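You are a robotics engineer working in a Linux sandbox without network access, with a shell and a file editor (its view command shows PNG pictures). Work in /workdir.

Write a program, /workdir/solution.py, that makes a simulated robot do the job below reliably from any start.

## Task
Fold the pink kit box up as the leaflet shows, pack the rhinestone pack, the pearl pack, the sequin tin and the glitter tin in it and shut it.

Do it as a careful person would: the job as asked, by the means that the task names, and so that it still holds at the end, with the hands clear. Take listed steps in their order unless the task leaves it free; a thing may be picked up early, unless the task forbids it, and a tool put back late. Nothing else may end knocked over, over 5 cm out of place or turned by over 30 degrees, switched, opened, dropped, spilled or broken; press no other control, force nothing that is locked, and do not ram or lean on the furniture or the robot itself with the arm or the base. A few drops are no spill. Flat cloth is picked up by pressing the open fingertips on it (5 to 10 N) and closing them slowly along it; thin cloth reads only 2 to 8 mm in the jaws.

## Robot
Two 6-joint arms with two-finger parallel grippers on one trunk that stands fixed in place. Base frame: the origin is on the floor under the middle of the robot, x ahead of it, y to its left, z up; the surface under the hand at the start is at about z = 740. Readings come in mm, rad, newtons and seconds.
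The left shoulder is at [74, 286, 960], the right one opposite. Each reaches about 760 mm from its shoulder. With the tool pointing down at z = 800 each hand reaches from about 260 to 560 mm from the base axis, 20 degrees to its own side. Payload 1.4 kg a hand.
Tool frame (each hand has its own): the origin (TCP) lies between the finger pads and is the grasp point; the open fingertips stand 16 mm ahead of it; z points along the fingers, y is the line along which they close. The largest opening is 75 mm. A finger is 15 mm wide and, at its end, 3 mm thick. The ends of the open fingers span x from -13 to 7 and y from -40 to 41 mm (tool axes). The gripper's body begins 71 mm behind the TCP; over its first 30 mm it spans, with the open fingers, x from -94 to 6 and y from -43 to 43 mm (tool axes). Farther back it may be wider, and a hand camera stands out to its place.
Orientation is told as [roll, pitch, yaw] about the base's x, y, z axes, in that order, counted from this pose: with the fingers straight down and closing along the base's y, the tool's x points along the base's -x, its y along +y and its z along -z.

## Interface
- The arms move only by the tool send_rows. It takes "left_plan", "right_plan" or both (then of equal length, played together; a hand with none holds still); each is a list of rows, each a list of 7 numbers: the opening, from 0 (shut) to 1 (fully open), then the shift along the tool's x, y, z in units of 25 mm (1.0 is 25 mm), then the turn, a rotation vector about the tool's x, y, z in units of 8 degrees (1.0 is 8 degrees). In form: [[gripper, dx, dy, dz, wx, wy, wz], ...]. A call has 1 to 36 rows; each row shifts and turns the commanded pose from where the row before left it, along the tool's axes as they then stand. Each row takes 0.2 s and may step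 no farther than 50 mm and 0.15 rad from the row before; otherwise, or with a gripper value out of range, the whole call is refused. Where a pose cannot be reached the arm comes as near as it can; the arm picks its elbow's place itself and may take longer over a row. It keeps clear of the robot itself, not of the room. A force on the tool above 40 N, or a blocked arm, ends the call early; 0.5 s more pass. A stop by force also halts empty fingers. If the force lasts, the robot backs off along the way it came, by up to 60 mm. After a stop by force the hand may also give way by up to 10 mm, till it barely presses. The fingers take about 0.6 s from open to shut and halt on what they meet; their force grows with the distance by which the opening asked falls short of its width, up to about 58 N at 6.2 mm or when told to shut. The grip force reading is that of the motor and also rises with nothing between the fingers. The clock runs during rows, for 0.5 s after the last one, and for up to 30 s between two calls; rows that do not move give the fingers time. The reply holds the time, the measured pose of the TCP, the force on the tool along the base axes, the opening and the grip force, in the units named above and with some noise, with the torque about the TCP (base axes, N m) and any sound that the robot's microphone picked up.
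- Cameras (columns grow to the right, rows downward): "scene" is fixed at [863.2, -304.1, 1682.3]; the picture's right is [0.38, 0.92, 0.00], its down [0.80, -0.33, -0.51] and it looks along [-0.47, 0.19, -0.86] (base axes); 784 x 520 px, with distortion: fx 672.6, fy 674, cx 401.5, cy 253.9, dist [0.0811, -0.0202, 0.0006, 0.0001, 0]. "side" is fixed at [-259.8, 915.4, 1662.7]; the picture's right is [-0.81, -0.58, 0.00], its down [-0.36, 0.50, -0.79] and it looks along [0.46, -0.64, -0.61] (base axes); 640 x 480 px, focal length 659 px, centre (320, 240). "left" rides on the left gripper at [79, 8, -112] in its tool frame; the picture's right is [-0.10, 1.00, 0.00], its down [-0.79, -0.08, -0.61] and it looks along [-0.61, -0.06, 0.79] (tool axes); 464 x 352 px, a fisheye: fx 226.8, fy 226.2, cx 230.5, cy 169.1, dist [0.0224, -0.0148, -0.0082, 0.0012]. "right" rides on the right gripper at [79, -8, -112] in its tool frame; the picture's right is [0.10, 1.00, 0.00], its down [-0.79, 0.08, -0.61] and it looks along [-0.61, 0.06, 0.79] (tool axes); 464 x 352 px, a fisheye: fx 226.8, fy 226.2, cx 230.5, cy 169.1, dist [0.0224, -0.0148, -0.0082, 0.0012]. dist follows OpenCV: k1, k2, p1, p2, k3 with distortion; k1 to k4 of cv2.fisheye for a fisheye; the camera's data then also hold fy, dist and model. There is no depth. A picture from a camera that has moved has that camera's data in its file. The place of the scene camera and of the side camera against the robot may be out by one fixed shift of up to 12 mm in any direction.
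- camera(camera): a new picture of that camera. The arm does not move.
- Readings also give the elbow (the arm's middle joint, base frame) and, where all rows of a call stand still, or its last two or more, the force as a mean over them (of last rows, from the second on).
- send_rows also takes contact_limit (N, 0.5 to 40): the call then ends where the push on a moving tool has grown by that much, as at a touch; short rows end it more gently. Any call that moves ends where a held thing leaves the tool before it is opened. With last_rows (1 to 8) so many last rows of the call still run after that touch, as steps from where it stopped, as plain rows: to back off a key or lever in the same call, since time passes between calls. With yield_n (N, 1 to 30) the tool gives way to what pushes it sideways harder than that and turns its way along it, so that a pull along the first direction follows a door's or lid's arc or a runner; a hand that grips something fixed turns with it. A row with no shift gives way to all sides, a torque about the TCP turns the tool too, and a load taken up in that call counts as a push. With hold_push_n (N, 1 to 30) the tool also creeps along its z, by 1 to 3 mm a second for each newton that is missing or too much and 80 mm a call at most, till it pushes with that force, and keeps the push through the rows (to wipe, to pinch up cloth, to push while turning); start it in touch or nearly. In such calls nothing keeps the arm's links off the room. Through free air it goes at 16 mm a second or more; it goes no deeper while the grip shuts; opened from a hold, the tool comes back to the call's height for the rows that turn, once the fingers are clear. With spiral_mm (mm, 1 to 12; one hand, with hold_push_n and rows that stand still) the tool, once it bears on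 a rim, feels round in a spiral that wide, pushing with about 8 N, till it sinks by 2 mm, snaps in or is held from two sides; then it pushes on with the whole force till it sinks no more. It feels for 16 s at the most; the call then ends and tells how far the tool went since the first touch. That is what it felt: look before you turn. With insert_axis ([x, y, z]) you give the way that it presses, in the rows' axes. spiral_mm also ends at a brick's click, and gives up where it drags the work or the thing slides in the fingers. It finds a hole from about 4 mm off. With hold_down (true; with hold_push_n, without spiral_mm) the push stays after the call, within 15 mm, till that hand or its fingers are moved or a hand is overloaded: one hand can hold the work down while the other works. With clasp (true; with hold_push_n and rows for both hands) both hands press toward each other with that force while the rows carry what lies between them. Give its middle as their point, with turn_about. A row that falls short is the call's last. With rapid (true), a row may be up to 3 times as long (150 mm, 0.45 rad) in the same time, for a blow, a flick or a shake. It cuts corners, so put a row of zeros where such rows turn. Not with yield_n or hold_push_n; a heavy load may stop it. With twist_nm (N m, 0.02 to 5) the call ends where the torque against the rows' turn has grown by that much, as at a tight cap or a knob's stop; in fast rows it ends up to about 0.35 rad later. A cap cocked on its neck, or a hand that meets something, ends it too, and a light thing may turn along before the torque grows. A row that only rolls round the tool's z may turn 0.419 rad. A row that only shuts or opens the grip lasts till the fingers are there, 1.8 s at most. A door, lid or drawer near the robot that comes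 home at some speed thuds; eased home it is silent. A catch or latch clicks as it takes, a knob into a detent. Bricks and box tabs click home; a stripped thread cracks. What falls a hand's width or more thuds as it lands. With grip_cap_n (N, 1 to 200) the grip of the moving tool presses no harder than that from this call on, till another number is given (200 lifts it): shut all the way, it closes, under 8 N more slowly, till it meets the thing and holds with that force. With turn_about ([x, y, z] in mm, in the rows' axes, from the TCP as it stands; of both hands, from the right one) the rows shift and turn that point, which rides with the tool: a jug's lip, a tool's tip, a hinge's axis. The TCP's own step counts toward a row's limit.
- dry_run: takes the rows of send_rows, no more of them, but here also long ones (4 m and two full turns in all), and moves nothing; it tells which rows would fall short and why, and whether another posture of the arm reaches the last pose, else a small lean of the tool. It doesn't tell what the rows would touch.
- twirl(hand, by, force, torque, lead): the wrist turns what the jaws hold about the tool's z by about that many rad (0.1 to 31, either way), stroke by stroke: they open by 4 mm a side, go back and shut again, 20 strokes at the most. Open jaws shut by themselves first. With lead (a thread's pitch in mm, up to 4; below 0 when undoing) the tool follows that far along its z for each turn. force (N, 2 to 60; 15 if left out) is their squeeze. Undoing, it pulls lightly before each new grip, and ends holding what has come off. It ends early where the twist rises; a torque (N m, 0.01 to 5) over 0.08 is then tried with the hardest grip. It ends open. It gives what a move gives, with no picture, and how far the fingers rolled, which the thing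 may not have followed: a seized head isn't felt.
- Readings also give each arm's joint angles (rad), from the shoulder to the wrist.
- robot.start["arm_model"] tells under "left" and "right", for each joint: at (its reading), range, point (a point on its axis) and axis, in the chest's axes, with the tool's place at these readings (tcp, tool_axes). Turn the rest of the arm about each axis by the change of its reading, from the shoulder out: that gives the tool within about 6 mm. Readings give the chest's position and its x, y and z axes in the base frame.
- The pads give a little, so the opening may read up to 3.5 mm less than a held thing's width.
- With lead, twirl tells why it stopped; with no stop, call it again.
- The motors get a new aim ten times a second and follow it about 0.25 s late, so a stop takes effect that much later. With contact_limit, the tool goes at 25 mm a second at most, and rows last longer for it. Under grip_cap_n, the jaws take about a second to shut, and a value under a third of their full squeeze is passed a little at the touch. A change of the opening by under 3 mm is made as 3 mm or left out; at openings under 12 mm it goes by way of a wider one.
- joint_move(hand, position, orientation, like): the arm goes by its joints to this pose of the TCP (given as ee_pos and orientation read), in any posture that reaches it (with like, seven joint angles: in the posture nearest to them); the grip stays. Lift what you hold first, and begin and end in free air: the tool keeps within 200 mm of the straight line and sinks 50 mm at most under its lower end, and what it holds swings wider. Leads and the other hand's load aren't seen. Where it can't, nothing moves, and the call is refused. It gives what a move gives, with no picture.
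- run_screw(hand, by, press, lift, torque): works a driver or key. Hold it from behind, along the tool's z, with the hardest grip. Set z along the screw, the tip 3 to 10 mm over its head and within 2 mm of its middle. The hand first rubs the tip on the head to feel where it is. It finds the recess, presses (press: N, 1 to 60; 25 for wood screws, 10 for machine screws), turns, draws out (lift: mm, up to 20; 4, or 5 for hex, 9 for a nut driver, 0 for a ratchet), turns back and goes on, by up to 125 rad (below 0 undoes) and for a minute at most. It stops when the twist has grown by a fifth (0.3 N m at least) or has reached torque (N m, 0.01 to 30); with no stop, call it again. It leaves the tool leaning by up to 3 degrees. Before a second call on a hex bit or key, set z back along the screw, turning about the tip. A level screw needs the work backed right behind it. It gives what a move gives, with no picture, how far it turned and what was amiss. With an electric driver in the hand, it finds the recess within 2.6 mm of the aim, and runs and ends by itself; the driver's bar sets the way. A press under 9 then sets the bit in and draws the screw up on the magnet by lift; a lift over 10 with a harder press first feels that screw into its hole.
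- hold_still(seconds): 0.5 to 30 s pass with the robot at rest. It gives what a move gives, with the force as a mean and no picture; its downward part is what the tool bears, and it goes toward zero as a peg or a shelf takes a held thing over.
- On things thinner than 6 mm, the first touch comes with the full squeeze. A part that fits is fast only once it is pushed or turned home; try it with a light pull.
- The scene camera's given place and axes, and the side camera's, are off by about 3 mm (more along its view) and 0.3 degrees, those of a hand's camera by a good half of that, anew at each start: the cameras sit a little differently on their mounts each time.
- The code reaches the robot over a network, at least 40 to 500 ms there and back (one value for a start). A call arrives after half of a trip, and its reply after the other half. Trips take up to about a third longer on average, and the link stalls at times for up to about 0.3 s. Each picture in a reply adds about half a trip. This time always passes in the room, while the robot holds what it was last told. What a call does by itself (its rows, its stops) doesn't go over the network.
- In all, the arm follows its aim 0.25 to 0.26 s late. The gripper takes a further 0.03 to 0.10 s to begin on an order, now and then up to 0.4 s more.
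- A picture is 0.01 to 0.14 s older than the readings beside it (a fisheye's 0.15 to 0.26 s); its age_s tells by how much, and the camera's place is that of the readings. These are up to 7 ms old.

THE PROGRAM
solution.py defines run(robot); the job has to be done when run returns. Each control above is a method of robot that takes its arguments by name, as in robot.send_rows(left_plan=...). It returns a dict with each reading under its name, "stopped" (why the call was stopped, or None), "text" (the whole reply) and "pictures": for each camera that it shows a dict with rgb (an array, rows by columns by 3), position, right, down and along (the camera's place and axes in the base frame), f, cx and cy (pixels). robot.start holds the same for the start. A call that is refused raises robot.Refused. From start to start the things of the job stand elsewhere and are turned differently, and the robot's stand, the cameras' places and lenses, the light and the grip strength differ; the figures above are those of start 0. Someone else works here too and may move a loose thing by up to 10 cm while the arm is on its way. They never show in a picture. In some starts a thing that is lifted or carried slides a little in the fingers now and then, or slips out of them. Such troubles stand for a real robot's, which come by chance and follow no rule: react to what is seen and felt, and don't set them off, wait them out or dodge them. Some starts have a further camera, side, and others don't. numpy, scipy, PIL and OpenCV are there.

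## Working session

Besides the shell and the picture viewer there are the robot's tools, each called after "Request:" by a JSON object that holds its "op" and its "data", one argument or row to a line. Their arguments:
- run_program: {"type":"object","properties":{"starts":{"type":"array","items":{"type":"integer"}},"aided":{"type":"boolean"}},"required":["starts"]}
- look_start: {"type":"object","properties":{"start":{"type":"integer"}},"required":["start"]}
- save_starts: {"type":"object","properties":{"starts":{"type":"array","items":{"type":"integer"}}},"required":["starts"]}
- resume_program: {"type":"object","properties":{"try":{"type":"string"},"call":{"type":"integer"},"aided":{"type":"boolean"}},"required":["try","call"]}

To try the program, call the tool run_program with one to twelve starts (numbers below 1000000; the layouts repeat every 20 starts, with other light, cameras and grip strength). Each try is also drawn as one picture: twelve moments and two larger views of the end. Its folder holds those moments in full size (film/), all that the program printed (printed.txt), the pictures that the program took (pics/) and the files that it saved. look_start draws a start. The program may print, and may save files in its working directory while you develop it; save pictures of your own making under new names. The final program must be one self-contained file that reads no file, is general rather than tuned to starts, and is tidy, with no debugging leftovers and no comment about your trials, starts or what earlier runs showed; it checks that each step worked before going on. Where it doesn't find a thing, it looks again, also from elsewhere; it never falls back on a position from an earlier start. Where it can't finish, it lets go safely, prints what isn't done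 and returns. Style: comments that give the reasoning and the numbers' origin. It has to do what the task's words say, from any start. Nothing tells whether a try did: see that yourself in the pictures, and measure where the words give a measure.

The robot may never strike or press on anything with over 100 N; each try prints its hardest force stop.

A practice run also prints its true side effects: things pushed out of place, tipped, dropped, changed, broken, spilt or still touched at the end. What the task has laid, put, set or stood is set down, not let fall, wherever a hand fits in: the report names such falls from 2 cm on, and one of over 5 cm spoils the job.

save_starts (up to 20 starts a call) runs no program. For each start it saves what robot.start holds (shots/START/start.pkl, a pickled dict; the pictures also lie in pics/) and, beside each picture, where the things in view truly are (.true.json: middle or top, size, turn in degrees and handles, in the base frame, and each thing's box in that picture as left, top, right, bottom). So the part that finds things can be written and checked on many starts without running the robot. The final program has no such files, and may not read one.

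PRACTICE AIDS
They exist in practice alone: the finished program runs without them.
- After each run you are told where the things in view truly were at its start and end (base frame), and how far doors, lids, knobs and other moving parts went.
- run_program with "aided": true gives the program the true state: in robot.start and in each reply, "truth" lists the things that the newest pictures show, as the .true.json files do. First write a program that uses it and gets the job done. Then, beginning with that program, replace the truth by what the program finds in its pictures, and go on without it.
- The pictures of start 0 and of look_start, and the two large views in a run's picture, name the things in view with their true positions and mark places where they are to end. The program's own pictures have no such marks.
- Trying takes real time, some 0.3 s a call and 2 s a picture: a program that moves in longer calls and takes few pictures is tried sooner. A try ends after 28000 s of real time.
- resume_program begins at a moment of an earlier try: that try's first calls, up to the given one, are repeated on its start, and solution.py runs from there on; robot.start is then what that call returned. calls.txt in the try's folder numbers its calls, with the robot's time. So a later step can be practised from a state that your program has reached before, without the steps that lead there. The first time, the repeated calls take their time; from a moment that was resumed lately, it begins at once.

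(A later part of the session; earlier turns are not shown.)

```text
truly, at the start (base frame, mm): pink kit box middle [379.0, 113.0, 750.0], turned -8.0 degrees; rhinestone pack middle [365.0, -150.0, 758.0], turned -9.0 degrees; pink kit box inside top [379.0, 114.0, 752.0], turned -8.0 degrees; pearl pack middle [541.0, -336.0, 758.0], turned -99.0 degrees; sequin tin middle [435.0, -390.0, 755.0], turned 114.0 degrees; glitter tin middle [250.0, -241.0, 758.0], turned -27.0 degrees; pink kit box left front ear middle [257.0, 16.0, 750.0], turned to -0.0 degrees (shut 90.0, open 0.0); pink kit box left side middle [272.0, 128.0, 750.0], turned to -0.0 degrees (shut 90.0, open 0.0); pink kit box front wall middle [363.0, 0.0, 750.0], turned to -0.0 degrees (shut 90.0, open 0.0); teal project board middle [380.0, 61.0, 744.0], turned -89.0 degrees; pink kit box wall top middle [359.0, -29.0, 750.0], turned to 0.0 degrees (shut 90.0, open 0.0); pink kit box inner wall middle [355.0, -58.0, 750.0], turned to 0.0 degrees (shut 90.0, open 0.0); pink kit box left back ear middle [288.0, 239.0, 750.0], turned to 0.0 degrees (shut 90.0, open 0.0); pink kit box back wall middle [395.0, 225.0, 750.0], turned to -0.0 degrees (shut 90.0, open 0.0); pink kit box right front ear middle [470.0, -14.0, 750.0], turned to -0.0 degrees (shut 90.0, open 0.0); pink kit box right side middle [486.0, 97.0, 750.0], turned to -0.0 degrees (shut 90.0, open 0.0)
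truly, at the end (base frame, mm): pink kit box middle [379.0, 113.0, 750.0], turned -8.0 degrees; rhinestone pack middle [365.0, -150.0, 758.0], turned -9.0 degrees; pink kit box inside top [379.0, 114.0, 752.0], turned -8.0 degrees; pearl pack middle [541.0, -336.0, 758.0], turned -99.0 degrees; sequin tin middle [435.0, -390.0, 755.0], turned 114.0 degrees; glitter tin middle [250.0, -241.0, 758.0], turned -27.0 degrees; pink kit box left front ear middle [257.0, 16.0, 750.0], turned to -0.0 degrees (shut 90.0, open 0.0); pink kit box left side middle [272.0, 128.0, 750.0], turned to -0.0 degrees (shut 90.0, open 0.0); pink kit box front wall middle [363.0, 0.0, 750.0], turned to -0.0 degrees (shut 90.0, open 0.0); teal project board middle [380.0, 61.0, 744.0], turned -89.0 degrees; pink kit box wall top middle [359.0, -29.0, 750.0], turned to 0.0 degrees (shut 90.0, open 0.0); pink kit box inner wall middle [355.0, -58.0, 750.0], turned to 0.0 degrees (shut 90.0, open 0.0); pink kit box left back ear middle [288.0, 239.0, 750.0], turned to 0.0 degrees (shut 90.0, open 0.0); pink kit box back wall middle [395.0, 225.0, 750.0], turned to -0.0 degrees (shut 90.0, open 0.0); pink kit box right front ear middle [470.0, -14.0, 750.0], turned to -0.0 degrees (shut 90.0, open 0.0); pink kit box right side middle [486.0, 97.0, 750.0], turned to -0.0 degrees (shut 90.0, open 0.0)
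truly, parts that move: pink kit box left front ear turns from 90 (shut) to 0 (open) degrees: -0 at the start, -0 to -0 on the way, -0 at the end; pink kit box left side turns from 90 (shut) to 0 (open) degrees: -0 at the start, -0 to -0 on the way, -0 at the end; pink kit box front wall turns from 90 (shut) to 0 (open) degrees: -0 at the start, -0 to -0 on the way, -0 at the end; pink kit box wall top turns from 90 (shut) to 0 (open) degrees: 0 at the start, 0 to 0 on the way, 0 at the end; pink kit box inner wall turns from 90 (shut) to 0 (open) degrees: 0 at the start, 0 to 0 on the way, 0 at the end; pink kit box left back ear turns from 90 (shut) to 0 (open) degrees: 0 at the start, 0 to 0 on the way, 0 at the end; pink kit box back wall turns from 90 (shut) to 0 (open) degrees: -0 at the start, -0 to -0 on the way, -0 at the end; pink kit box right front ear turns from 90 (shut) to 0 (open) degrees: -0 at the start, -0 to -0 on the way, -0 at the end

start 109: the program ran to its end; ended at 2182 s after 1078 calls; force stops 1, the hardest at 40 N; side effects: none; picture: runs/089_start109/film.png
truly, at the start (base frame, mm): pink kit box middle [380.0, 204.0, 750.0], turned 0.0 degrees; rhinestone pack middle [256.0, -89.0, 758.0], turned 27.0 degrees; pink kit box inside top [380.0, 206.0, 752.0], turned 0.0 degrees; pearl pack middle [447.0, -211.0, 758.0], turned -174.0 degrees; sequin tin middle [256.0, -172.0, 758.0], turned 64.0 degrees; glitter tin middle [374.0, -169.0, 758.0], turned 103.0 degrees; pink kit box left front ear middle [271.0, 92.0, 750.0], turned to -0.0 degrees (shut 90.0, open 0.0); pink kit box front wall middle [379.0, 91.0, 750.0], turned to -0.0 degrees (shut 90.0, open 0.0); pink kit box wall top middle [379.0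, 61.0, 750.0], turned to -0.0 degrees (shut 90.0, open 0.0); pink kit box inner wall middle [379.0, 31.0, 750.0], turned to -0.0 degrees (shut 90.0, open 0.0); pink kit box left side middle [272.0, 204.0, 750.0], turned to -0.0 degrees (shut 90.0, open 0.0); teal project board middle [380.0, 206.0, 744.0], turned -90.0 degrees; pink kit box right front ear middle [487.0, 91.0, 750.0], turned to -0.0 degrees (shut 90.0, open 0.0); pink kit box right side middle [488.0, 203.0, 750.0], turned to -0.0 degrees (shut 90.0, open 0.0); pink kit box left back ear middle [272.0, 317.0, 750.0], turned to 0.0 degrees (shut 90.0, open 0.0); pink kit box back wall middle [380.0, 317.0, 750.0], turned to -0.0 degrees (shut 90.0, open 0.0)
truly, at the end (base frame, mm): pink kit box middle [406.0, 55.0, 750.0], turned 12.0 degrees; rhinestone pack middle [368.0, 84.0, 761.0], turned 13.0 degrees; pink kit box inside top [406.0, 56.0, 752.0], turned 12.0 degrees; pearl pack middle [380.0, 17.0, 761.0], turned 12.0 degrees; sequin tin middle [439.0, 35.0, 761.0], turned 137.0 degrees; glitter tin middle [427.0, 94.0, 761.0], turned -95.0 degrees; teal project board middle [380.0, 205.0, 744.0], turned -90.0 degrees; pink kit box back wall middle [388.0, 140.0, 777.0], turned to 87.8 degrees (shut 90.0, open 0.0); pink kit box left back ear middle [338.0, 125.0, 777.0], turned to 89.5 degrees (shut 90.0, open 0.0); pink kit box right back ear middle [440.0, 147.0, 777.0], turned to 89.5 degrees (shut 90.0, open 0.0); pink kit box left front ear middle [373.0, -38.0, 777.0], turned to 89.6 degrees (shut 90.0, open 0.0); pink kit box wall top middle [424.0, -27.0, 804.0], turned to 81.0 degrees (shut 90.0, open 0.0); pink kit box front wall middle [425.0, -30.0, 777.0], turned to 89.5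 degrees (shut 90.0, open 0.0); pink kit box inner wall middle [424.0, -23.0, 778.0], turned to 98.2 degrees (shut 90.0, open 0.0); pink kit box lid middle [405.0, 62.0, 800.0], turned to 94.6 degrees (shut 90.0, open 0.0); pink kit box lid flap middle [423.0, -19.0, 775.0], turned to 85.2 degrees (shut 90.0, open 0.0)
truly, parts that move: pink kit box left front ear turns from 90 (shut) to 0 (open) degrees: -0 at the start, -13.7 to 159.5 on the way, 89.6 at the end; pink kit box front wall turns from 90 (shut) to 0 (open) degrees: -0 at the start, -0.1 to 90.8 on the way, 89.5 at the end; pink kit box wall top turns from 90 (shut) to 0 (open) degrees: -0 at the start, -0.4 to 90.9 on the way, 81 at the end; pink kit box inner wall turns from 90 (shut) to 0 (open) degrees: -0 at the start, -0 to 111.5 on the way, 98.2 at the end; pink kit box left side turns from 90 (shut) to 0 (open) degrees: -0 at the start, -0 to 141.3 on the way, 89.7 at the end; pink kit box right front ear turns from 90 (shut) to 0 (open) degrees: -0 at the start, -16.5 to 157.5 on the way, 89.6 at the end; pink kit box right side turns from 90 (shut) to 0 (open) degrees: -0 at the start, -0 to 143.8 on the way, 89.7 at the end; pink kit box left back ear turns from 90 (shut) to 0 (open) degrees: 0 at the start, -13.7 to 152.4 on the way, 89.5 at the end
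Done: finding the blank
Done: making room
Done: the sides
Done: the ears
Done: the front wall
Done: the inner wall
Done: the lid flap
Done: the left lid wing
Done: the right lid wing
Done: packing the rhinestone pack
Done: packing the pearl pack
Done: packing the sequin tin
Done: packing the glitter tin
Done: shutting the lid

start 110: the program did not end by itself; ended at 0 s after 0 calls; force stops 0; side effects: none; picture: runs/089_start110/film.png
truly, at the start (base frame, mm): pink kit box middle [385.0, 65.0, 750.0], turned -1.0 degrees; rhinestone pack middle [365.0, -179.0, 758.0], turned 112.0 degrees; pink kit box inside top [385.0, 67.0, 752.0], turned -1.0 degrees; pearl pack middle [265.0, -118.0, 758.0], turned -83.0 degrees; sequin tin middle [279.0, -210.0, 758.0], turned -78.0 degrees; glitter tin middle [260.0, -299.0, 758.0], turned 15.0 degrees; pink kit box left front ear middle [275.0, -46.0, 750.0], turned to -0.0 degrees (shut 90.0, open 0.0); pink kit box left side middle [277.0, 67.0, 750.0], turned to -0.0 degrees (shut 90.0, open 0.0); pink kit box front wall middle [383.0, -48.0, 750.0], turned to -0.0 degrees (shut 90.0, open 0.0); teal project board middle [385.0, 67.0, 744.0], turned -91.0 degrees; pink kit box wall top middle [383.0, -78.0, 750.0], turned to -0.0 degrees (shut 90.0, open 0.0); pink kit box inner wall middle [382.0, -107.0, 750.0], turned to -0.0 degrees (shut 90.0, open 0.0); pink kit box left back ear middle [278.0, 179.0, 750.0], turned to 0.0 degrees (shut 90.0, open 0.0); pink kit box back wall middle [386.0, 179.0, 750.0], turned to -0.0 degrees (shut 90.0, open 0.0); pink kit box right front ear middle [491.0, -49.0, 750.0], turned to -0.0 degrees (shut 90.0, open 0.0); pink kit box right side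 middle [493.0, 64.0, 750.0], turned to -0.0 degrees (shut 90.0, open 0.0)
truly, at the end (base frame, mm): pink kit box middle [385.0, 65.0, 750.0], turned -1.0 degrees; rhinestone pack middle [365.0, -179.0, 758.0], turned 112.0 degrees; pink kit box inside top [385.0, 67.0, 752.0], turned -1.0 degrees; pearl pack middle [265.0, -118.0, 758.0], turned -83.0 degrees; sequin tin middle [279.0, -210.0, 758.0], turned -78.0 degrees; glitter tin middle [260.0, -299.0, 758.0], turned 15.0 degrees; pink kit box left front ear middle [275.0, -46.0, 750.0], turned to -0.0 degrees (shut 90.0, open 0.0); pink kit box left side middle [277.0, 67.0, 750.0], turned to -0.0 degrees (shut 90.0, open 0.0); pink kit box front wall middle [383.0, -48.0, 750.0], turned to -0.0 degrees (shut 90.0, open 0.0); teal project board middle [385.0, 67.0, 744.0], turned -91.0 degrees; pink kit box wall top middle [383.0, -78.0, 750.0], turned to -0.0 degrees (shut 90.0, open 0.0); pink kit box inner wall middle [382.0, -107.0, 750.0], turned to -0.0 degrees (shut 90.0, open 0.0); pink kit box left back ear middle [278.0, 179.0, 750.0], turned to 0.0 degrees (shut 90.0, open 0.0); pink kit box back wall middle [386.0, 179.0, 750.0], turned to -0.0 degrees (shut 90.0, open 0.0); pink kit box right front ear middle [491.0, -49.0, 750.0], turned to -0.0 degrees (shut 90.0, open 0.0); pink kit box right side middle [493.0, 64.0, 750.0], turned to -0.0 degrees (shut 90.0, open 0.0)
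truly, parts that move: pink kit box left front ear turns from 90 (shut) to 0 (open) degrees: -0 at the start, -0 to -0 on the way, -0 at the end; pink kit box left side turns from 90 (shut) to 0 (open) degrees: -0 at the start, -0 to -0 on the way, -0 at the end; pink kit box front wall turns from 90 (shut) to 0 (open) degrees: -0 at the start, -0 to -0 on the way, -0 at the end; pink kit box wall top turns from 90 (shut) to 0 (open) degrees: -0 at the start, -0 to -0 on the way, -0 at the end; pink kit box inner wall turns from 90 (shut) to 0 (open) degrees: -0 at the start, -0 to -0 on the way, -0 at the end; pink kit box left back ear turns from 90 (shut) to 0 (open) degrees: 0 at the start, 0 to 0 on the way, 0 at the end; pink kit box back wall turns from 90 (shut) to 0 (open) degrees: -0 at the start, -0 to -0 on the way, -0 at the end; pink kit box right front ear turns from 90 (shut) to 0 (open) degrees: -0 at the start, -0 to -0 on the way, -0 at the end

start 111: the program ran to its end; ended at 2560 s after 1242 calls; force stops 0; side effects: none; picture: runs/089_start111/film.png
truly, at the start (base frame, mm): pink kit box middle [324.0, 164.0, 750.0], turned 0.0 degrees; rhinestone pack middle [209.0, -123.0, 758.0], turned 90.0 degrees; pink kit box inside top [324.0, 165.0, 752.0], turned 0.0 degrees; pearl pack middle [244.0, -227.0, 758.0], turned 128.0 degrees; sequin tin middle [465.0, -60.0, 758.0], turned 7.0 degrees; glitter tin middle [196.0, -34.0, 758.0], turned -149.0 degrees; pink kit box inner wall middle [323.0, -9.0, 750.0], turned to -0.0 degrees (shut 90.0, open 0.0); pink kit box left front ear middle [215.0, 52.0, 750.0], turned to -0.0 degrees (shut 90.0, open 0.0); pink kit box front wall middle [323.0, 50.0, 750.0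], turned to -0.0 degrees (shut 90.0, open 0.0); pink kit box wall top middle [323.0, 20.0, 750.0], turned to -0.0 degrees (shut 90.0, open 0.0); pink kit box left side middle [216.0, 164.0, 750.0], turned to -0.0 degrees (shut 90.0, open 0.0); teal project board middle [324.0, 165.0, 744.0], turned -90.0 degrees; pink kit box right front ear middle [431.0, 50.0, 750.0], turned to -0.0 degrees (shut 90.0, open 0.0); pink kit box right side middle [432.0, 163.0, 750.0], turned to -0.0 degrees (shut 90.0, open 0.0); pink kit box left back ear middle [217.0, 277.0, 750.0], turned to 0.0 degrees (shut 90.0, open 0.0); pink kit box back wall middle [325.0, 277.0, 750.0], turned to -0.0 degrees (shut 90.0, open 0.0)
truly, at the end (base frame, mm): pink kit box middle [401.0, 60.0, 750.0], turned 0.0 degrees; rhinestone pack middle [370.0, 28.0, 761.0], turned 179.0 degrees; pink kit box inside top [401.0, 62.0, 752.0], turned 0.0 degrees; pearl pack middle [370.0, 102.0, 761.0], turned 180.0 degrees; sequin tin middle [431.0, 31.0, 761.0], turned 156.0 degrees; glitter tin middle [431.0, 96.0, 761.0], turned -70.0 degrees; teal project board middle [324.0, 164.0, 744.0], turned -90.0 degrees; pink kit box left back ear middle [349.0, 144.0, 777.0], turned to 89.5 degrees (shut 90.0, open 0.0); pink kit box back wall middle [401.0, 148.0, 777.0], turned to 87.7 degrees (shut 90.0, open 0.0); pink kit box right back ear middle [453.0, 144.0, 777.0], turned to 89.5 degrees (shut 90.0, open 0.0); pink kit box left front ear middle [348.0, -23.0, 777.0], turned to 89.6 degrees (shut 90.0, open 0.0); pink kit box wall top middle [401.0, -23.0, 804.0], turned to 79.2 degrees (shut 90.0, open 0.0); pink kit box left lid wing middle [323.0, 65.0, 779.0], turned to 88.1 degrees (shut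 90.0, open 0.0); pink kit box front wall middle [401.0, -27.0, 777.0], turned to 89.6 degrees (shut 90.0, open 0.0); pink kit box lid middle [401.0, 67.0, 800.0], turned to 94.6 degrees (shut 90.0, open 0.0); pink kit box left side middle [319.0, 60.0, 777.0], turned to 89.7 degrees (shut 90.0, open 0.0)
truly, parts that move: pink kit box inner wall turns from 90 (shut) to 0 (open) degrees: -0 at the start, -0 to 110.6 on the way, 99.9 at the end; pink kit box left front ear turns from 90 (shut) to 0 (open) degrees: -0 at the start, -10.4 to 155.1 on the way, 89.6 at the end; pink kit box front wall turns from 90 (shut) to 0 (open) degrees: -0 at the start, -0 to 90.6 on the way, 89.6 at the end; pink kit box wall top turns from 90 (shut) to 0 (open) degrees: -0 at the start, -0.2 to 97.1 on the way, 79.2 at the end; pink kit box left side turns from 90 (shut) to 0 (open) degrees: -0 at the start, -0 to 139.7 on the way, 89.7 at the end; pink kit box right front ear turns from 90 (shut) to 0 (open) degrees: -0 at the start, -15.2 to 154.9 on the way, 89.6 at the end; pink kit box right side turns from 90 (shut) to 0 (open) degrees: -0 at the start, -0 to 143.5 on the way, 90.6 at the end; pink kit box left back ear turns from 90 (shut) to 0 (open) degrees: 0 at the start, -10.3 to 159.1 on the way, 89.5 at the end
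Done: finding the blank
Done: making room
Done: the sides
Done: the ears
Done: the front wall
Done: the inner wall
Done: the lid flap
Done: the left lid wing
Done: the right lid wing
Done: packing the rhinestone pack
Done: packing the pearl pack
letting go: the sequin tin was missed
Done: packing the sequin tin
Done: packing the glitter tin
Done: shutting the lid
```

```bash
cd /workdir; for k in 104 108 110; do echo == $k; ls runs/089_start$k; cat runs/089_start$k/printed.txt | tail -20; tail -8 runs/089_start$k/calls.txt | cut -c1-200; done; free -m; dmesg 2>/dev/null | tail; cat /sys/fs/cgroup/memory.events /sys/fs/cgroup/memory.max /sys/fs/cgroup/memory.peak 2>/dev/null; ps aux --sort=-rss | head -5
```

```text
== 104
calls.txt
film
film.png
pics
printed.txt
solution.py
1 4.4 s joint_move
2 7.2 s send_rows
3 8.0 s joint_move
4 9.5 s send_rows
5 9.6 s camera
6 9.8 s camera
== 108
film
film.png
pics
printed.txt
solution.py
== 110
film
film.png
pics
printed.txt
solution.py
               total        used        free      shared  buff/cache   available
Mem:            3984         378        3548          13         310        3606
Swap:              0           0           0
USER       PID %CPU %MEM    VSZ   RSS TTY      STAT START   TIME COMMAND
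root         1  0.4  0.3  68068 15736 ?        S<Ll Dec27   5:16 /process_api --firecracker-init --addr 0.0.0.0:2024 --max-ws-buffer-size 32768 --block-local-connections --log-vsock-port 5002 --control-vsock-port 5001 --listen-vsock-port 2024 --tcp-readiness-only --auth-required
agent    15838  0.0  0.1   7112  4224 ?        R    01:46   0:00 ps aux --sort=-rss
agent    15815  0.0  0.0   6288  3520 ?        S    01:46   0:00 bash /dev/fd/3tail: cannot open 'runs/089_start108/calls.txt' for reading: No such file or directory
tail: cannot open 'runs/089_start110/calls.txt' for reading: No such file or directory
```

```bash
cd /workdir && cat src/00_head.py src/05_see.py src/06_find.py
```

```text
"""Folds the pink kit box, packs the two packs and the two tins in it and shuts it.

The program keeps a model of the box (its place and the angle of every crease) and fits it to the
pictures after every step. The flat blank also serves as the target on which the cameras and both
arms are calibrated. Folded card springs back, so flaps are bent well past their place and held
there; only the lid's flap is left springy, since its push on the front wall keeps the lid shut.
Lengths are in mm, forces in N, and angles in degrees unless they belong to joints.
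"""
import collections
import contextlib
import functools
import itertools
import math

import cv2
import numpy as np
from scipy.optimize import least_squares
from scipy.spatial.transform import Rotation

# ---------------------------------------------------------------- seeing the box

NAMES = list(PANELS)
PLAN_CORNER = np.array([-150, -220])
PLAN = np.full((590, 300), -1, np.int16)  # which panel lies at each square millimetre of the blank
for _i, _name in enumerate(NAMES):
    cv2.fillPoly(PLAN, [np.int32((np.array(PANELS[_name][3]) - PLAN_CORNER) * 16)], _i, shift=4)


# How far behind one panel a point of another has to lie to be hidden by it. At a crease, the two run into each other.
HIDING = np.array([[np.inf if a == b else 5 if a == PANELS[b][0] or b == PANELS[a][0] else 1 for a in NAMES] for b in NAMES])


def panel_at(p):
    i = np.clip(np.rint(p[..., :2] - PLAN_CORNER), 0, [299, 589]).astype(int)
    return PLAN[i[..., 1], i[..., 0]]


def edge_points(step=6):
    """Points along the panels' outlines: panel, place, outward normal, their crease (-1: a cut), whether at a narrow slit."""
    found = []
    for i, (name, (parent, _, _, outline)) in enumerate(PANELS.items()):
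        for a, b in zip(np.array(outline), np.roll(outline, -1, 0)):
            length = np.linalg.norm(b - a)
            normal = unit([b[1] - a[1], a[0] - b[0], 0])
            for t in np.linspace(3, length - 3, max(1, round(length / step))) if length > 9 else []:
                p = np.r_[a + (b - a) * t / length, 0]
                j = int(panel_at(p + 1.6 * normal))
                crease = -1 if j < 0 or j == i else i if NAMES[j] == parent else j if PANELS[NAMES[j]][0] == name else -1
                found.append((i, p, normal, crease, panel_at(p + 6 * normal) >= 0))
    return [np.array(x) for x in zip(*found)]


EDGE_PANEL, EDGE_AT, EDGE_NORMAL, EDGE_CREASE, EDGE_SLIT = edge_points()


def hue_saturation_value(rgb):
    return np.moveaxis(cv2.cvtColor(rgb.astype("f4") / 255, cv2.COLOR_RGB2HSV), -1, 0)


def is_board(rgb):
    hue, saturation, _ = hue_saturation_value(rgb)
    return (np.abs(hue - 180) < 26) & (saturation > 0.15)


def is_pink(rgb):
    r, g, b = np.moveaxis(rgb, -1, 0)
    return (r > 1.12 * g + 6) & (b > 0.72 * g) & (r > 50)


def is_card(rgb):
    """Pink in the shade, up to white where the picture is overexposed."""
    return is_pink(rgb) | (rgb[..., 0] > 200) & (rgb[..., 0] > rgb[..., 1] - 12)


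def glare(rgb):
    """From 0 to 1, how far the picture is washed out."""
    return np.clip((rgb.min(-1) - 225) / 25, 0, 1)


class View(Cam):
    """A picture made ready for finding edges. The balls are the parts of the robot that may hide things."""

    def __init__(self, picture, balls):
        super().__init__(picture)
        self.balls = balls
        self.given = self.T  # its pose before any fit
        self.doubt = (7.0, 0.006)  # about that pose: mm and rad
        self.smooth = cv2.GaussianBlur(self.rgb.astype("f4"), (0, 0), 0.7)

    def colours(self, pixels):
        p = np.ascontiguousarray(pixels, "f4")
        return cv2.remap(self.smooth, p.reshape(len(p), -1, 2), None, cv2.INTER_LINEAR).reshape(p.shape[:-1] + (3,))

    def sees(self, points, frames=(), own=None):
        """Which points are in the picture and hidden neither by the robot nor by other panels."""
        eye, p = self.T[:3, 3], self.project(points)
        reach = np.linalg.norm(points - eye, axis=1)
        rays = (points - eye) / reach[:, None]
        seen = (p > 6).all(1) & (p < np.array(self.rgb.shape[1::-1]) - 7).all(1) & (rays @ self.T[:3, 2] > 0.5)
        middles, radii = self.balls[0] - eye, self.balls[1]
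        along = rays @ middles.T
        hit = ((middles ** 2).sum(1) - along ** 2 < (radii + 0.008 * along) ** 2) & (along > radii + 15) & (along < reach[:, None])
        seen &= ~hit.any(1)
        for i, T in enumerate(frames):
            start, way = app(inv(T), eye), rays @ T[:3, :3]
            margin = 5 if own is None else HIDING[i, own]
            for face in (-1.5, 1.5):
                t = (face - start[2]) / np.where(np.abs(way[:, 2]) < 1e-6, 1e-6, way[:, 2])
                seen &= ~((t > 0) & (t < reach - margin) & (panel_at(start + way * t[:, None]) == i))
        return seen

    def edges(self, box, only=NAMES):
        """The box's edges as this picture should show them: the rim of each panel's near face."""
        frames = np.array(list(box.frames().values()))
        fold = np.array([box.angles[n] for n in NAMES])[EDGE_CREASE] * (EDGE_CREASE >= 0)
        k = np.flatnonzero(((EDGE_CREASE < 0) | (fold > 25)) & np.isin(EDGE_PANEL, [NAMES.index(n) for n in only]))
        T, normal = frames[EDGE_PANEL[k]], EDGE_NORMAL[k]
        eye = unit(app(inv(T), self.T[:3, 3]) - EDGE_AT[k])
        up = np.sign(eye[:, 2])
        inset = 1.5 * np.tan(np.radians(np.minimum(fold[k], 120)) / 2)  # inside a fold the two faces meet short of the crease
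        at = EDGE_AT[k] + np.outer(1.5 * up, Z) - normal * (inset * (up > 0))[:, None]
        cut = (EDGE_CREASE[k] < 0) & ((eye * normal).sum(1) > 0)  # the card's thickness shows
        offsets = np.stack([0 * normal, np.cross(Z, normal), normal, np.outer(-3 * up * cut, Z)], 1)
        points = app(T, at[:, None] + offsets)
        keep = self.sees(points[:, 0], frames, EDGE_PANEL[k]) & (np.abs(eye[:, 2]) > 0.1)
        p = self.project(points[keep].reshape(-1, 3)).reshape(-1, 4, 2)
        across = unit((p[:, 1] - p[:, 0])[:, ::-1] * [1, -1] + 1e-9)
        across *= np.sign(((p[:, 2] - p[:, 0]) * across).sum(1))[:, None]
        return dict(panel=EDGE_PANEL[k][keep], at=at[keep], point=points[keep, 0], pixel=p[:, 0], across=across,
                    band=((p[:, 3] - p[:, 0]) * across).sum(1), crease=EDGE_CREASE[k][keep] >= 0, slit=EDGE_SLIT[k][keep])

    def contrast(self, edges, steps):
        """How well each edge fits when shifted across itself by these steps (pixels): 0 to 1."""
        along = edges["across"][:, None, ::-1] * [1, -1]

        def colour(offset):
            p = edges["pixel"][:, None] + (steps + offset)[..., None] * edges["across"][:, None]
            return (self.colours(p - 1.5 * along) + self.colours(p) + self.colours(p + 1.5 * along)) / 3

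        def change(offset):
            return np.linalg.norm(np.log((colour(offset - 0.9) + 15) / (colour(offset + 0.9) + 15)), axis=-1)

        zero = np.zeros((len(along), 1))
        strength = np.maximum((change(zero) + change(edges["band"][:, None])) / 2 - 0.02, 0)
        inner = colour(zero - 2.0)
        return strength / (strength + 0.2 - 0.14 * glare(inner)) * is_card(inner)  # in glare, even the outline is faint

    def pinkness(self):
        return 1.0 * is_pink(self.smooth) - is_board(self.smooth)

    def cover(self, box):
        """How much more card than board, in square millimetres, the picture shows within the box's outline."""
        shape = np.zeros(self.rgb.shape[:2], "u1")
        for corners in box.outlines().values():
            rim = np.linspace(corners, np.roll(corners, -1, 0), 4, endpoint=False, axis=1).reshape(-1, 3)  # the lens bends lines
            cv2.fillPoly(shape, [np.int32(self.project(rim) * 16)], 1, shift=4)
        return self.pinkness[shape > 0].sum() * (gap(self.T, box.T)[0] / self.f[0]) ** 2

    def support(self, box, only):
        """The contrast along the box's edges, less what any line would get. The cover rules out gross errors."""
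        edges = self.edges(box, only)
        lines = (self.contrast(edges, np.array([-0.8, 0, 0.8])).max(1) - 0.15).sum() if len(edges["at"]) else 0.0
        return lines + self.cover(box) / 200


def fit_box(box, views, free, doubt, ranges, only=NAMES):
    """Fits the box's place, the free creases and the views' poses to the edges of these panels.

    The edges are sought within the ranges (pixels), one after the other. Returns the box and the share
    of its edges that were found."""
    spread = np.r_[doubt, doubt, doubt / 150, [4.0] * len(free), np.repeat([view.doubt for view in views], 3)]
    n = 3 + len(free)

    def unpack(x):
        x = x * spread
        angles = {name: box.angles[name] + d for name, d in zip(free, x[3:n])}
        return (Box(box.T @ pose(spin(2, x[2]), [x[0], x[1], 0]), box.angles | angles),
                [view.given @ twist(d) for view, d in zip(views, x[n:].reshape(-1, 6))])

    def misfit(x):
        moved, eyes = unpack(x)
        frames = np.array(list(moved.frames().values()))
        pixels = [view.project(app(frames[e["panel"]], e["at"][:, None])[:, 0], eye) for view, eye, e in zip(views, eyes, found)]
        return np.concatenate([((p - e["pixel"]) * e["across"]).sum(1) for p, e in zip(pixels, found)])

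    x = np.zeros(len(spread))
    for reach in ranges:
        moved, eyes = unpack(x)
        found, weights = [], []
        for view, eye in zip(views, eyes):
            view.T = eye
            # The fixed cameras stand far off, so the same shift is fewer pixels in them.
            e, steps = view.edges(moved, only), np.arange(-reach - 0.5, reach + 0.6, 0.5) * (1 if view.fisheye else 0.7)
            if len(e["at"]):
                c = view.contrast(e, steps)
                i, k = np.argmax((c * (1 - 0.4 * (steps / steps[-1]) ** 2))[:, 1:-1], 1) + 1, np.arange(len(c))
                before, best, after = c[k, i - 1], c[k, i], c[k, i + 1]
                fine = np.clip(0.5 * (before - after) / np.minimum(before - 2 * best + after, -1e-4), -1, 1)
                e["pixel"] = e["pixel"] + (steps[i] + fine * (steps[1] - steps[0]))[:, None] * e["across"]
                weights.append(np.clip((best - 0.1) / 0.3, 0, 1) * np.where(e["crease"], 0.3, 1))
            found.append(e)
        if sum(w.sum() for w in weights) < 15:
            return box, 0.0
        weights, r = np.concatenate(weights), misfit(x)
        J = np.column_stack([(misfit(x + d) - r) / 0.01 for d in 0.01 * np.eye(len(x))])
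        dx = np.zeros(len(x))
        for scale in np.geomspace(reach, max(0.7, reach / 4), 6):
            # Neighbouring points err alike, so each counts as if it were good to only 2.5 px.
            w = weights / (1 + ((r + J @ dx) / scale) ** 2) ** 2 / 2.5 ** 2
            dx = -np.linalg.solve(J.T @ (w[:, None] * J) + np.eye(len(x)), J.T @ (w * r) + x)
        x = x + dx
    moved, eyes = unpack(x)
    for view, eye in zip(views, eyes):
        view.T = eye
    cuts = ~np.concatenate([e["crease"] | e["slit"] & (glare(view.colours(e["pixel"])) > 0.5)  # glare fills the slits
                            for view, e in zip(views, found) if len(e["at"])])
    return moved, ((np.abs(misfit(x)) < 1.3) & (weights > 0.3))[cuts].sum() / max(cuts.sum(), 30)


def best_choice(box, views, choices):
    """The box folded in that one of these ways which the views support best."""
    panels = {n for name in choices[0] for n in carried(name)}
    return max((box.folded(choice) for choice in choices), key=lambda b: sum(view.support(b, panels) for view in views))


def any_angle(name, least=0, most=124):
    return [{name: angle} for angle in np.arange(least, most + 1, 2.0)]


def pose_weight(view, box, mount):
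    """The matrix that turns an error in the tool's pose into the rms shift of the edges, in fifths of a pixel."""
    e = view.edges(box)
    steps = np.array([0.1] * 3 + [0.001] * 3)
    moved = [view.project(e["point"], view.T @ inv(mount) @ twist(d) @ mount) for d in np.diag(steps)]
    J = ((moved - e["pixel"]) * e["across"]).sum(-1).T / steps
    return np.linalg.cholesky(J.T @ J / len(J) + 1e-9 * np.eye(6)).T / 0.2


# ---------------------------------------------------------------- finding things

LEVEL = 750.5  # the middle of the card where it lies on the board: table 740, board 9, half of 3
BOARD = np.array([170, 440])  # half the board's sides


def search(views, outlines, evidence, around, reach, yaws, cell=4):
    """The level pose near a point at which these outlines best cover the evidence, with none round them."""
    rim = 6  # cells
    k = math.ceil((max(np.linalg.norm(p, axis=1).max() for p in outlines) * 1.2) / cell) + rim
    m = math.ceil(reach / cell)
    y, x = grid(*[cell * np.arange(-k - m, k + m + 1)] * 2)
    around = np.r_[around[:2], LEVEL]
    points, side = around + np.column_stack([x, y, 0 * x]), 2 * (k + m) + 1
    maps = [(evidence(view.colours(view.project(points).reshape(side, side, 2)))
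             * view.sees(points).reshape(side, side)).astype("f4") for view in views]
    best = -np.inf, None
    for yaw in yaws:
        score = 0
        for view, found in zip(views, maps):
            eye, shape = view.T[:3, 3] - around, np.zeros((2 * k + 1,) * 2, "f4")
            for p in (outline @ rot(Z, yaw).T for outline in outlines):
                p = eye + (p - eye) * (eye[2] / np.maximum(eye[2] - p[:, 2:], 20))  # as it shows on the plane
                cv2.fillPoly(shape, [np.int32((p[:, :2] / cell + k) * 16)], 1.0, shift=4)
            ring = cv2.dilate(shape, np.ones((2 * rim + 1,) * 2)) - shape
            score = score + cv2.matchTemplate(found, shape / shape.sum() - ring / ring.sum(), cv2.TM_CCORR)
        if score.max() > best[0]:
            j, i = np.unravel_index(score.argmax(), score.shape)
            best = score.max(), pose(rot(Z, yaw), around + cell * np.array([i - m, j - m, 0]))
    return best[1]


def search_box(views, box, reach, turn):
    """The box, folded as it is believed to be, moved to where the views show card of that shape."""
    outlines = list(Box(np.eye(4), box.angles).outlines().values())
    yaws = heading(box.T[:3, 0]) + np.arange(-turn, turn + 1, 3)
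    return Box(search(views, outlines, lambda rgb: is_card(rgb) - 1.0 * is_board(rgb), box.T[:3, 3], reach, yaws), box.angles)


def search_board(views, box):
    """The pose of the board under the blank, with its axes running like the blank's."""
    outline = np.array([[-1, -1, 0], [1, -1, 0], [1, 1, 0], [-1, 1, 0]]) * np.r_[BOARD, 0]
    T = box.T
    for reach, turns, cell in ((200, np.arange(-30, 31, 2), 6), (12, np.arange(-2, 2.1, 0.5), 2.5)):
        T = search(views, [outline], lambda rgb: 2.0 * is_board(rgb) + is_card(rgb) - 1, T[:3, 3], reach,
                   heading(T[:3, 0]) + turns, cell)
    return T


def inside(board, points):
    """How far these points lie inside the board's edge."""
    return (BOARD - np.abs(app(inv(board), points)[..., :2])).min(-1)


class Thing:
    """A pack or a tin, 18 mm high. T is the pose of its middle where it was last seen."""

    WAYS = np.array([polar(1, angle) for angle in range(0, 360, 15)])

    def __init__(self, name, half, hues, least_saturation):
        self.name, self.half, self.hues, self.least_saturation = name, np.array(half), hues, least_saturation
        self.round = half[0] == half[1]
        rim = self.half * (self.WAYS if self.round else self.WAYS / np.abs(self.WAYS).max(1, keepdims=True))
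        self.corners = np.array([[x, y, z] for x, y in rim for z in (-9, 9)])
        self.T = self.in_box = None  # in_box: its pose in the box's frame, once it is packed
        self.close = False  # whether a hand's camera has seen it at T

    def place(self, box):
        return self.T if self.in_box is None else box.T @ self.in_box

    def balls(self):
        """Two balls that cover it."""
        return app(self.T, np.outer([-1, 1], np.diff(self.half) * Y)), np.full(2, 23 if self.round else 27)

    def room(self, box, middles, radii):
        """How far these balls stay from it."""
        p = np.abs(app(inv(self.place(box)), middles))
        beside = (np.hypot(p[..., 0], p[..., 1]) - self.half[0] if self.round
                  else np.linalg.norm(np.maximum(p[..., :2] - self.half, 0), axis=-1))
        return (np.hypot(np.maximum(beside, 0), np.maximum(p[..., 2] - 9, 0)) - radii).min(-1)

    def patch(self, view, board):
        """The best patch of its colour and about its size, on or near the board: merit, outline and place."""
        hue, saturation, value = hue_saturation_value(view.smooth)
        teal = hue[is_board(view.smooth)]
        # Green and blue lie next to the board's teal, which shifts with the light. Glare pales a top and leaves just its rim.
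        glary = cv2.dilate(np.uint8(value > 0.96), np.ones((7, 7)))
        other = np.abs(hue - (np.percentile(teal, 70) if len(teal) > 3000 else 180)) > 19 - 11 * glary
        vivid = (saturation > self.least_saturation * (1 - 0.25 * glary)) & (value > 0.08)
        mask = np.uint8((hue > self.hues[0]) & (hue < self.hues[1]) & other & vivid)
        cv2.drawContours(mask, cv2.findContours(mask, cv2.RETR_EXTERNAL, cv2.CHAIN_APPROX_SIMPLE)[0], -1, 1, cv2.FILLED)
        mask = cv2.morphologyEx(mask, cv2.MORPH_OPEN, np.ones((3, 3)))
        mask = cv2.morphologyEx(mask, cv2.MORPH_CLOSE, np.ones((5, 5)))  # across the print
        patches = []
        for contour in cv2.findContours(mask, cv2.RETR_EXTERNAL, cv2.CHAIN_APPROX_NONE)[0]:
            area, outline = cv2.contourArea(contour), contour[:, 0].astype(float)
            if area > 60:
                middle = view.on_plane(outline.mean(0), LEVEL + 7.5)[0]
                u, v, _ = app(inv(board), middle)
                share = area / cv2.contourArea(cv2.convexHull(view.project(middle + self.corners).astype("f4")))
                # The table ends just short of the board on the robot's side, and the floor there is brown.
                if 0.3 < share < 1.5 and -185 < u < BOARD[0] + 120 and abs(v) < BOARD[1] + 200:
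                    solid = area / cv2.contourArea(cv2.convexHull(contour))
                    patches.append((area * min(share, 1 / share) * solid, outline, middle))
        return max(patches, key=lambda patch: patch[0], default=None)

    def find(self, views, board, box):
        """Fits its pose to its outline in these views. Returns whether any of them shows it."""
        sights = [(view, *patch) for view in views if (patch := self.patch(view, board))]
        if not sights:
            return False
        middle = max(sights, key=lambda sight: sight[1])[3]
        sights = [(view, (outline @ self.WAYS.T).max(0)) for view, _, outline, at in sights if np.linalg.norm(at - middle) < 45]
        # It lies flat on the box's floor, the board or the table, or else it leans on the board's edge.
        in_box, depth = (np.abs(app(inv(box.T), middle)[:2]) < 80).all(), inside(board, middle)
        middle[2] = LEVEL + (10.5 if in_box else 7.5 if depth > 10 else -1.5 if depth < -45 else 4)
        spread = np.array([4, 0.15, 0.15]) if -45 <= depth <= 10 else np.array([0.5, 0.01, 0.01])

        def placed(x):
            return pose(expm([x[4], x[5], 0]) @ spin(2, x[2]), middle + x[[0, 1, 3]])

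        def misfit(x, shown):
            corners = app(placed(x), self.corners)
            reaches = [(view.project(corners) @ self.WAYS.T).max(0) - reach for view, reach in sights]
            return np.r_[np.concatenate(reaches) * shown / 2, x[3:] / spread]

        def solve(x, shown):
            return least_squares(misfit, x, args=(shown,), loss="soft_l1", f_scale=0.7,
                                 x_scale=np.r_[5, 5, 0.2, spread], max_nfev=25)

        yaws = [0] if self.round else np.radians([0, 45, 90, 135])
        x = min((solve([0, 0, yaw, 0, 0, 0], 1) for yaw in yaws), key=lambda fit: fit.cost).x
        corners, frames = app(placed(x), self.corners), list(box.frames().values())
        shown = [view.sees(corners, frames)[(view.project(corners) @ self.WAYS.T).argmax(0)] for view, _ in sights]
        T, close = placed(solve(x, 0.1 + 0.9 * np.concatenate(shown)).x), any(view.fisheye for view, _ in sights)
        # From afar its turn is hard to tell, so a closer sight stands until it has moved.
        if close or not self.close or self.T is None or gap(T, self.T)[0] > 14:
            self.T, self.close = T, close
        return True


def kit():
    return [Thing("rhinestone pack", (21, 30), (248, 322), 0.3),  # purple
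            Thing("pearl pack", (21, 30), (85, 165), 0.25),  # green
            Thing("sequin tin", (22.5, 22.5), (190, 245), 0.42),  # blue
            Thing("glitter tin", (22.5, 22.5), (24, 64), 0.5)]  # gold
```

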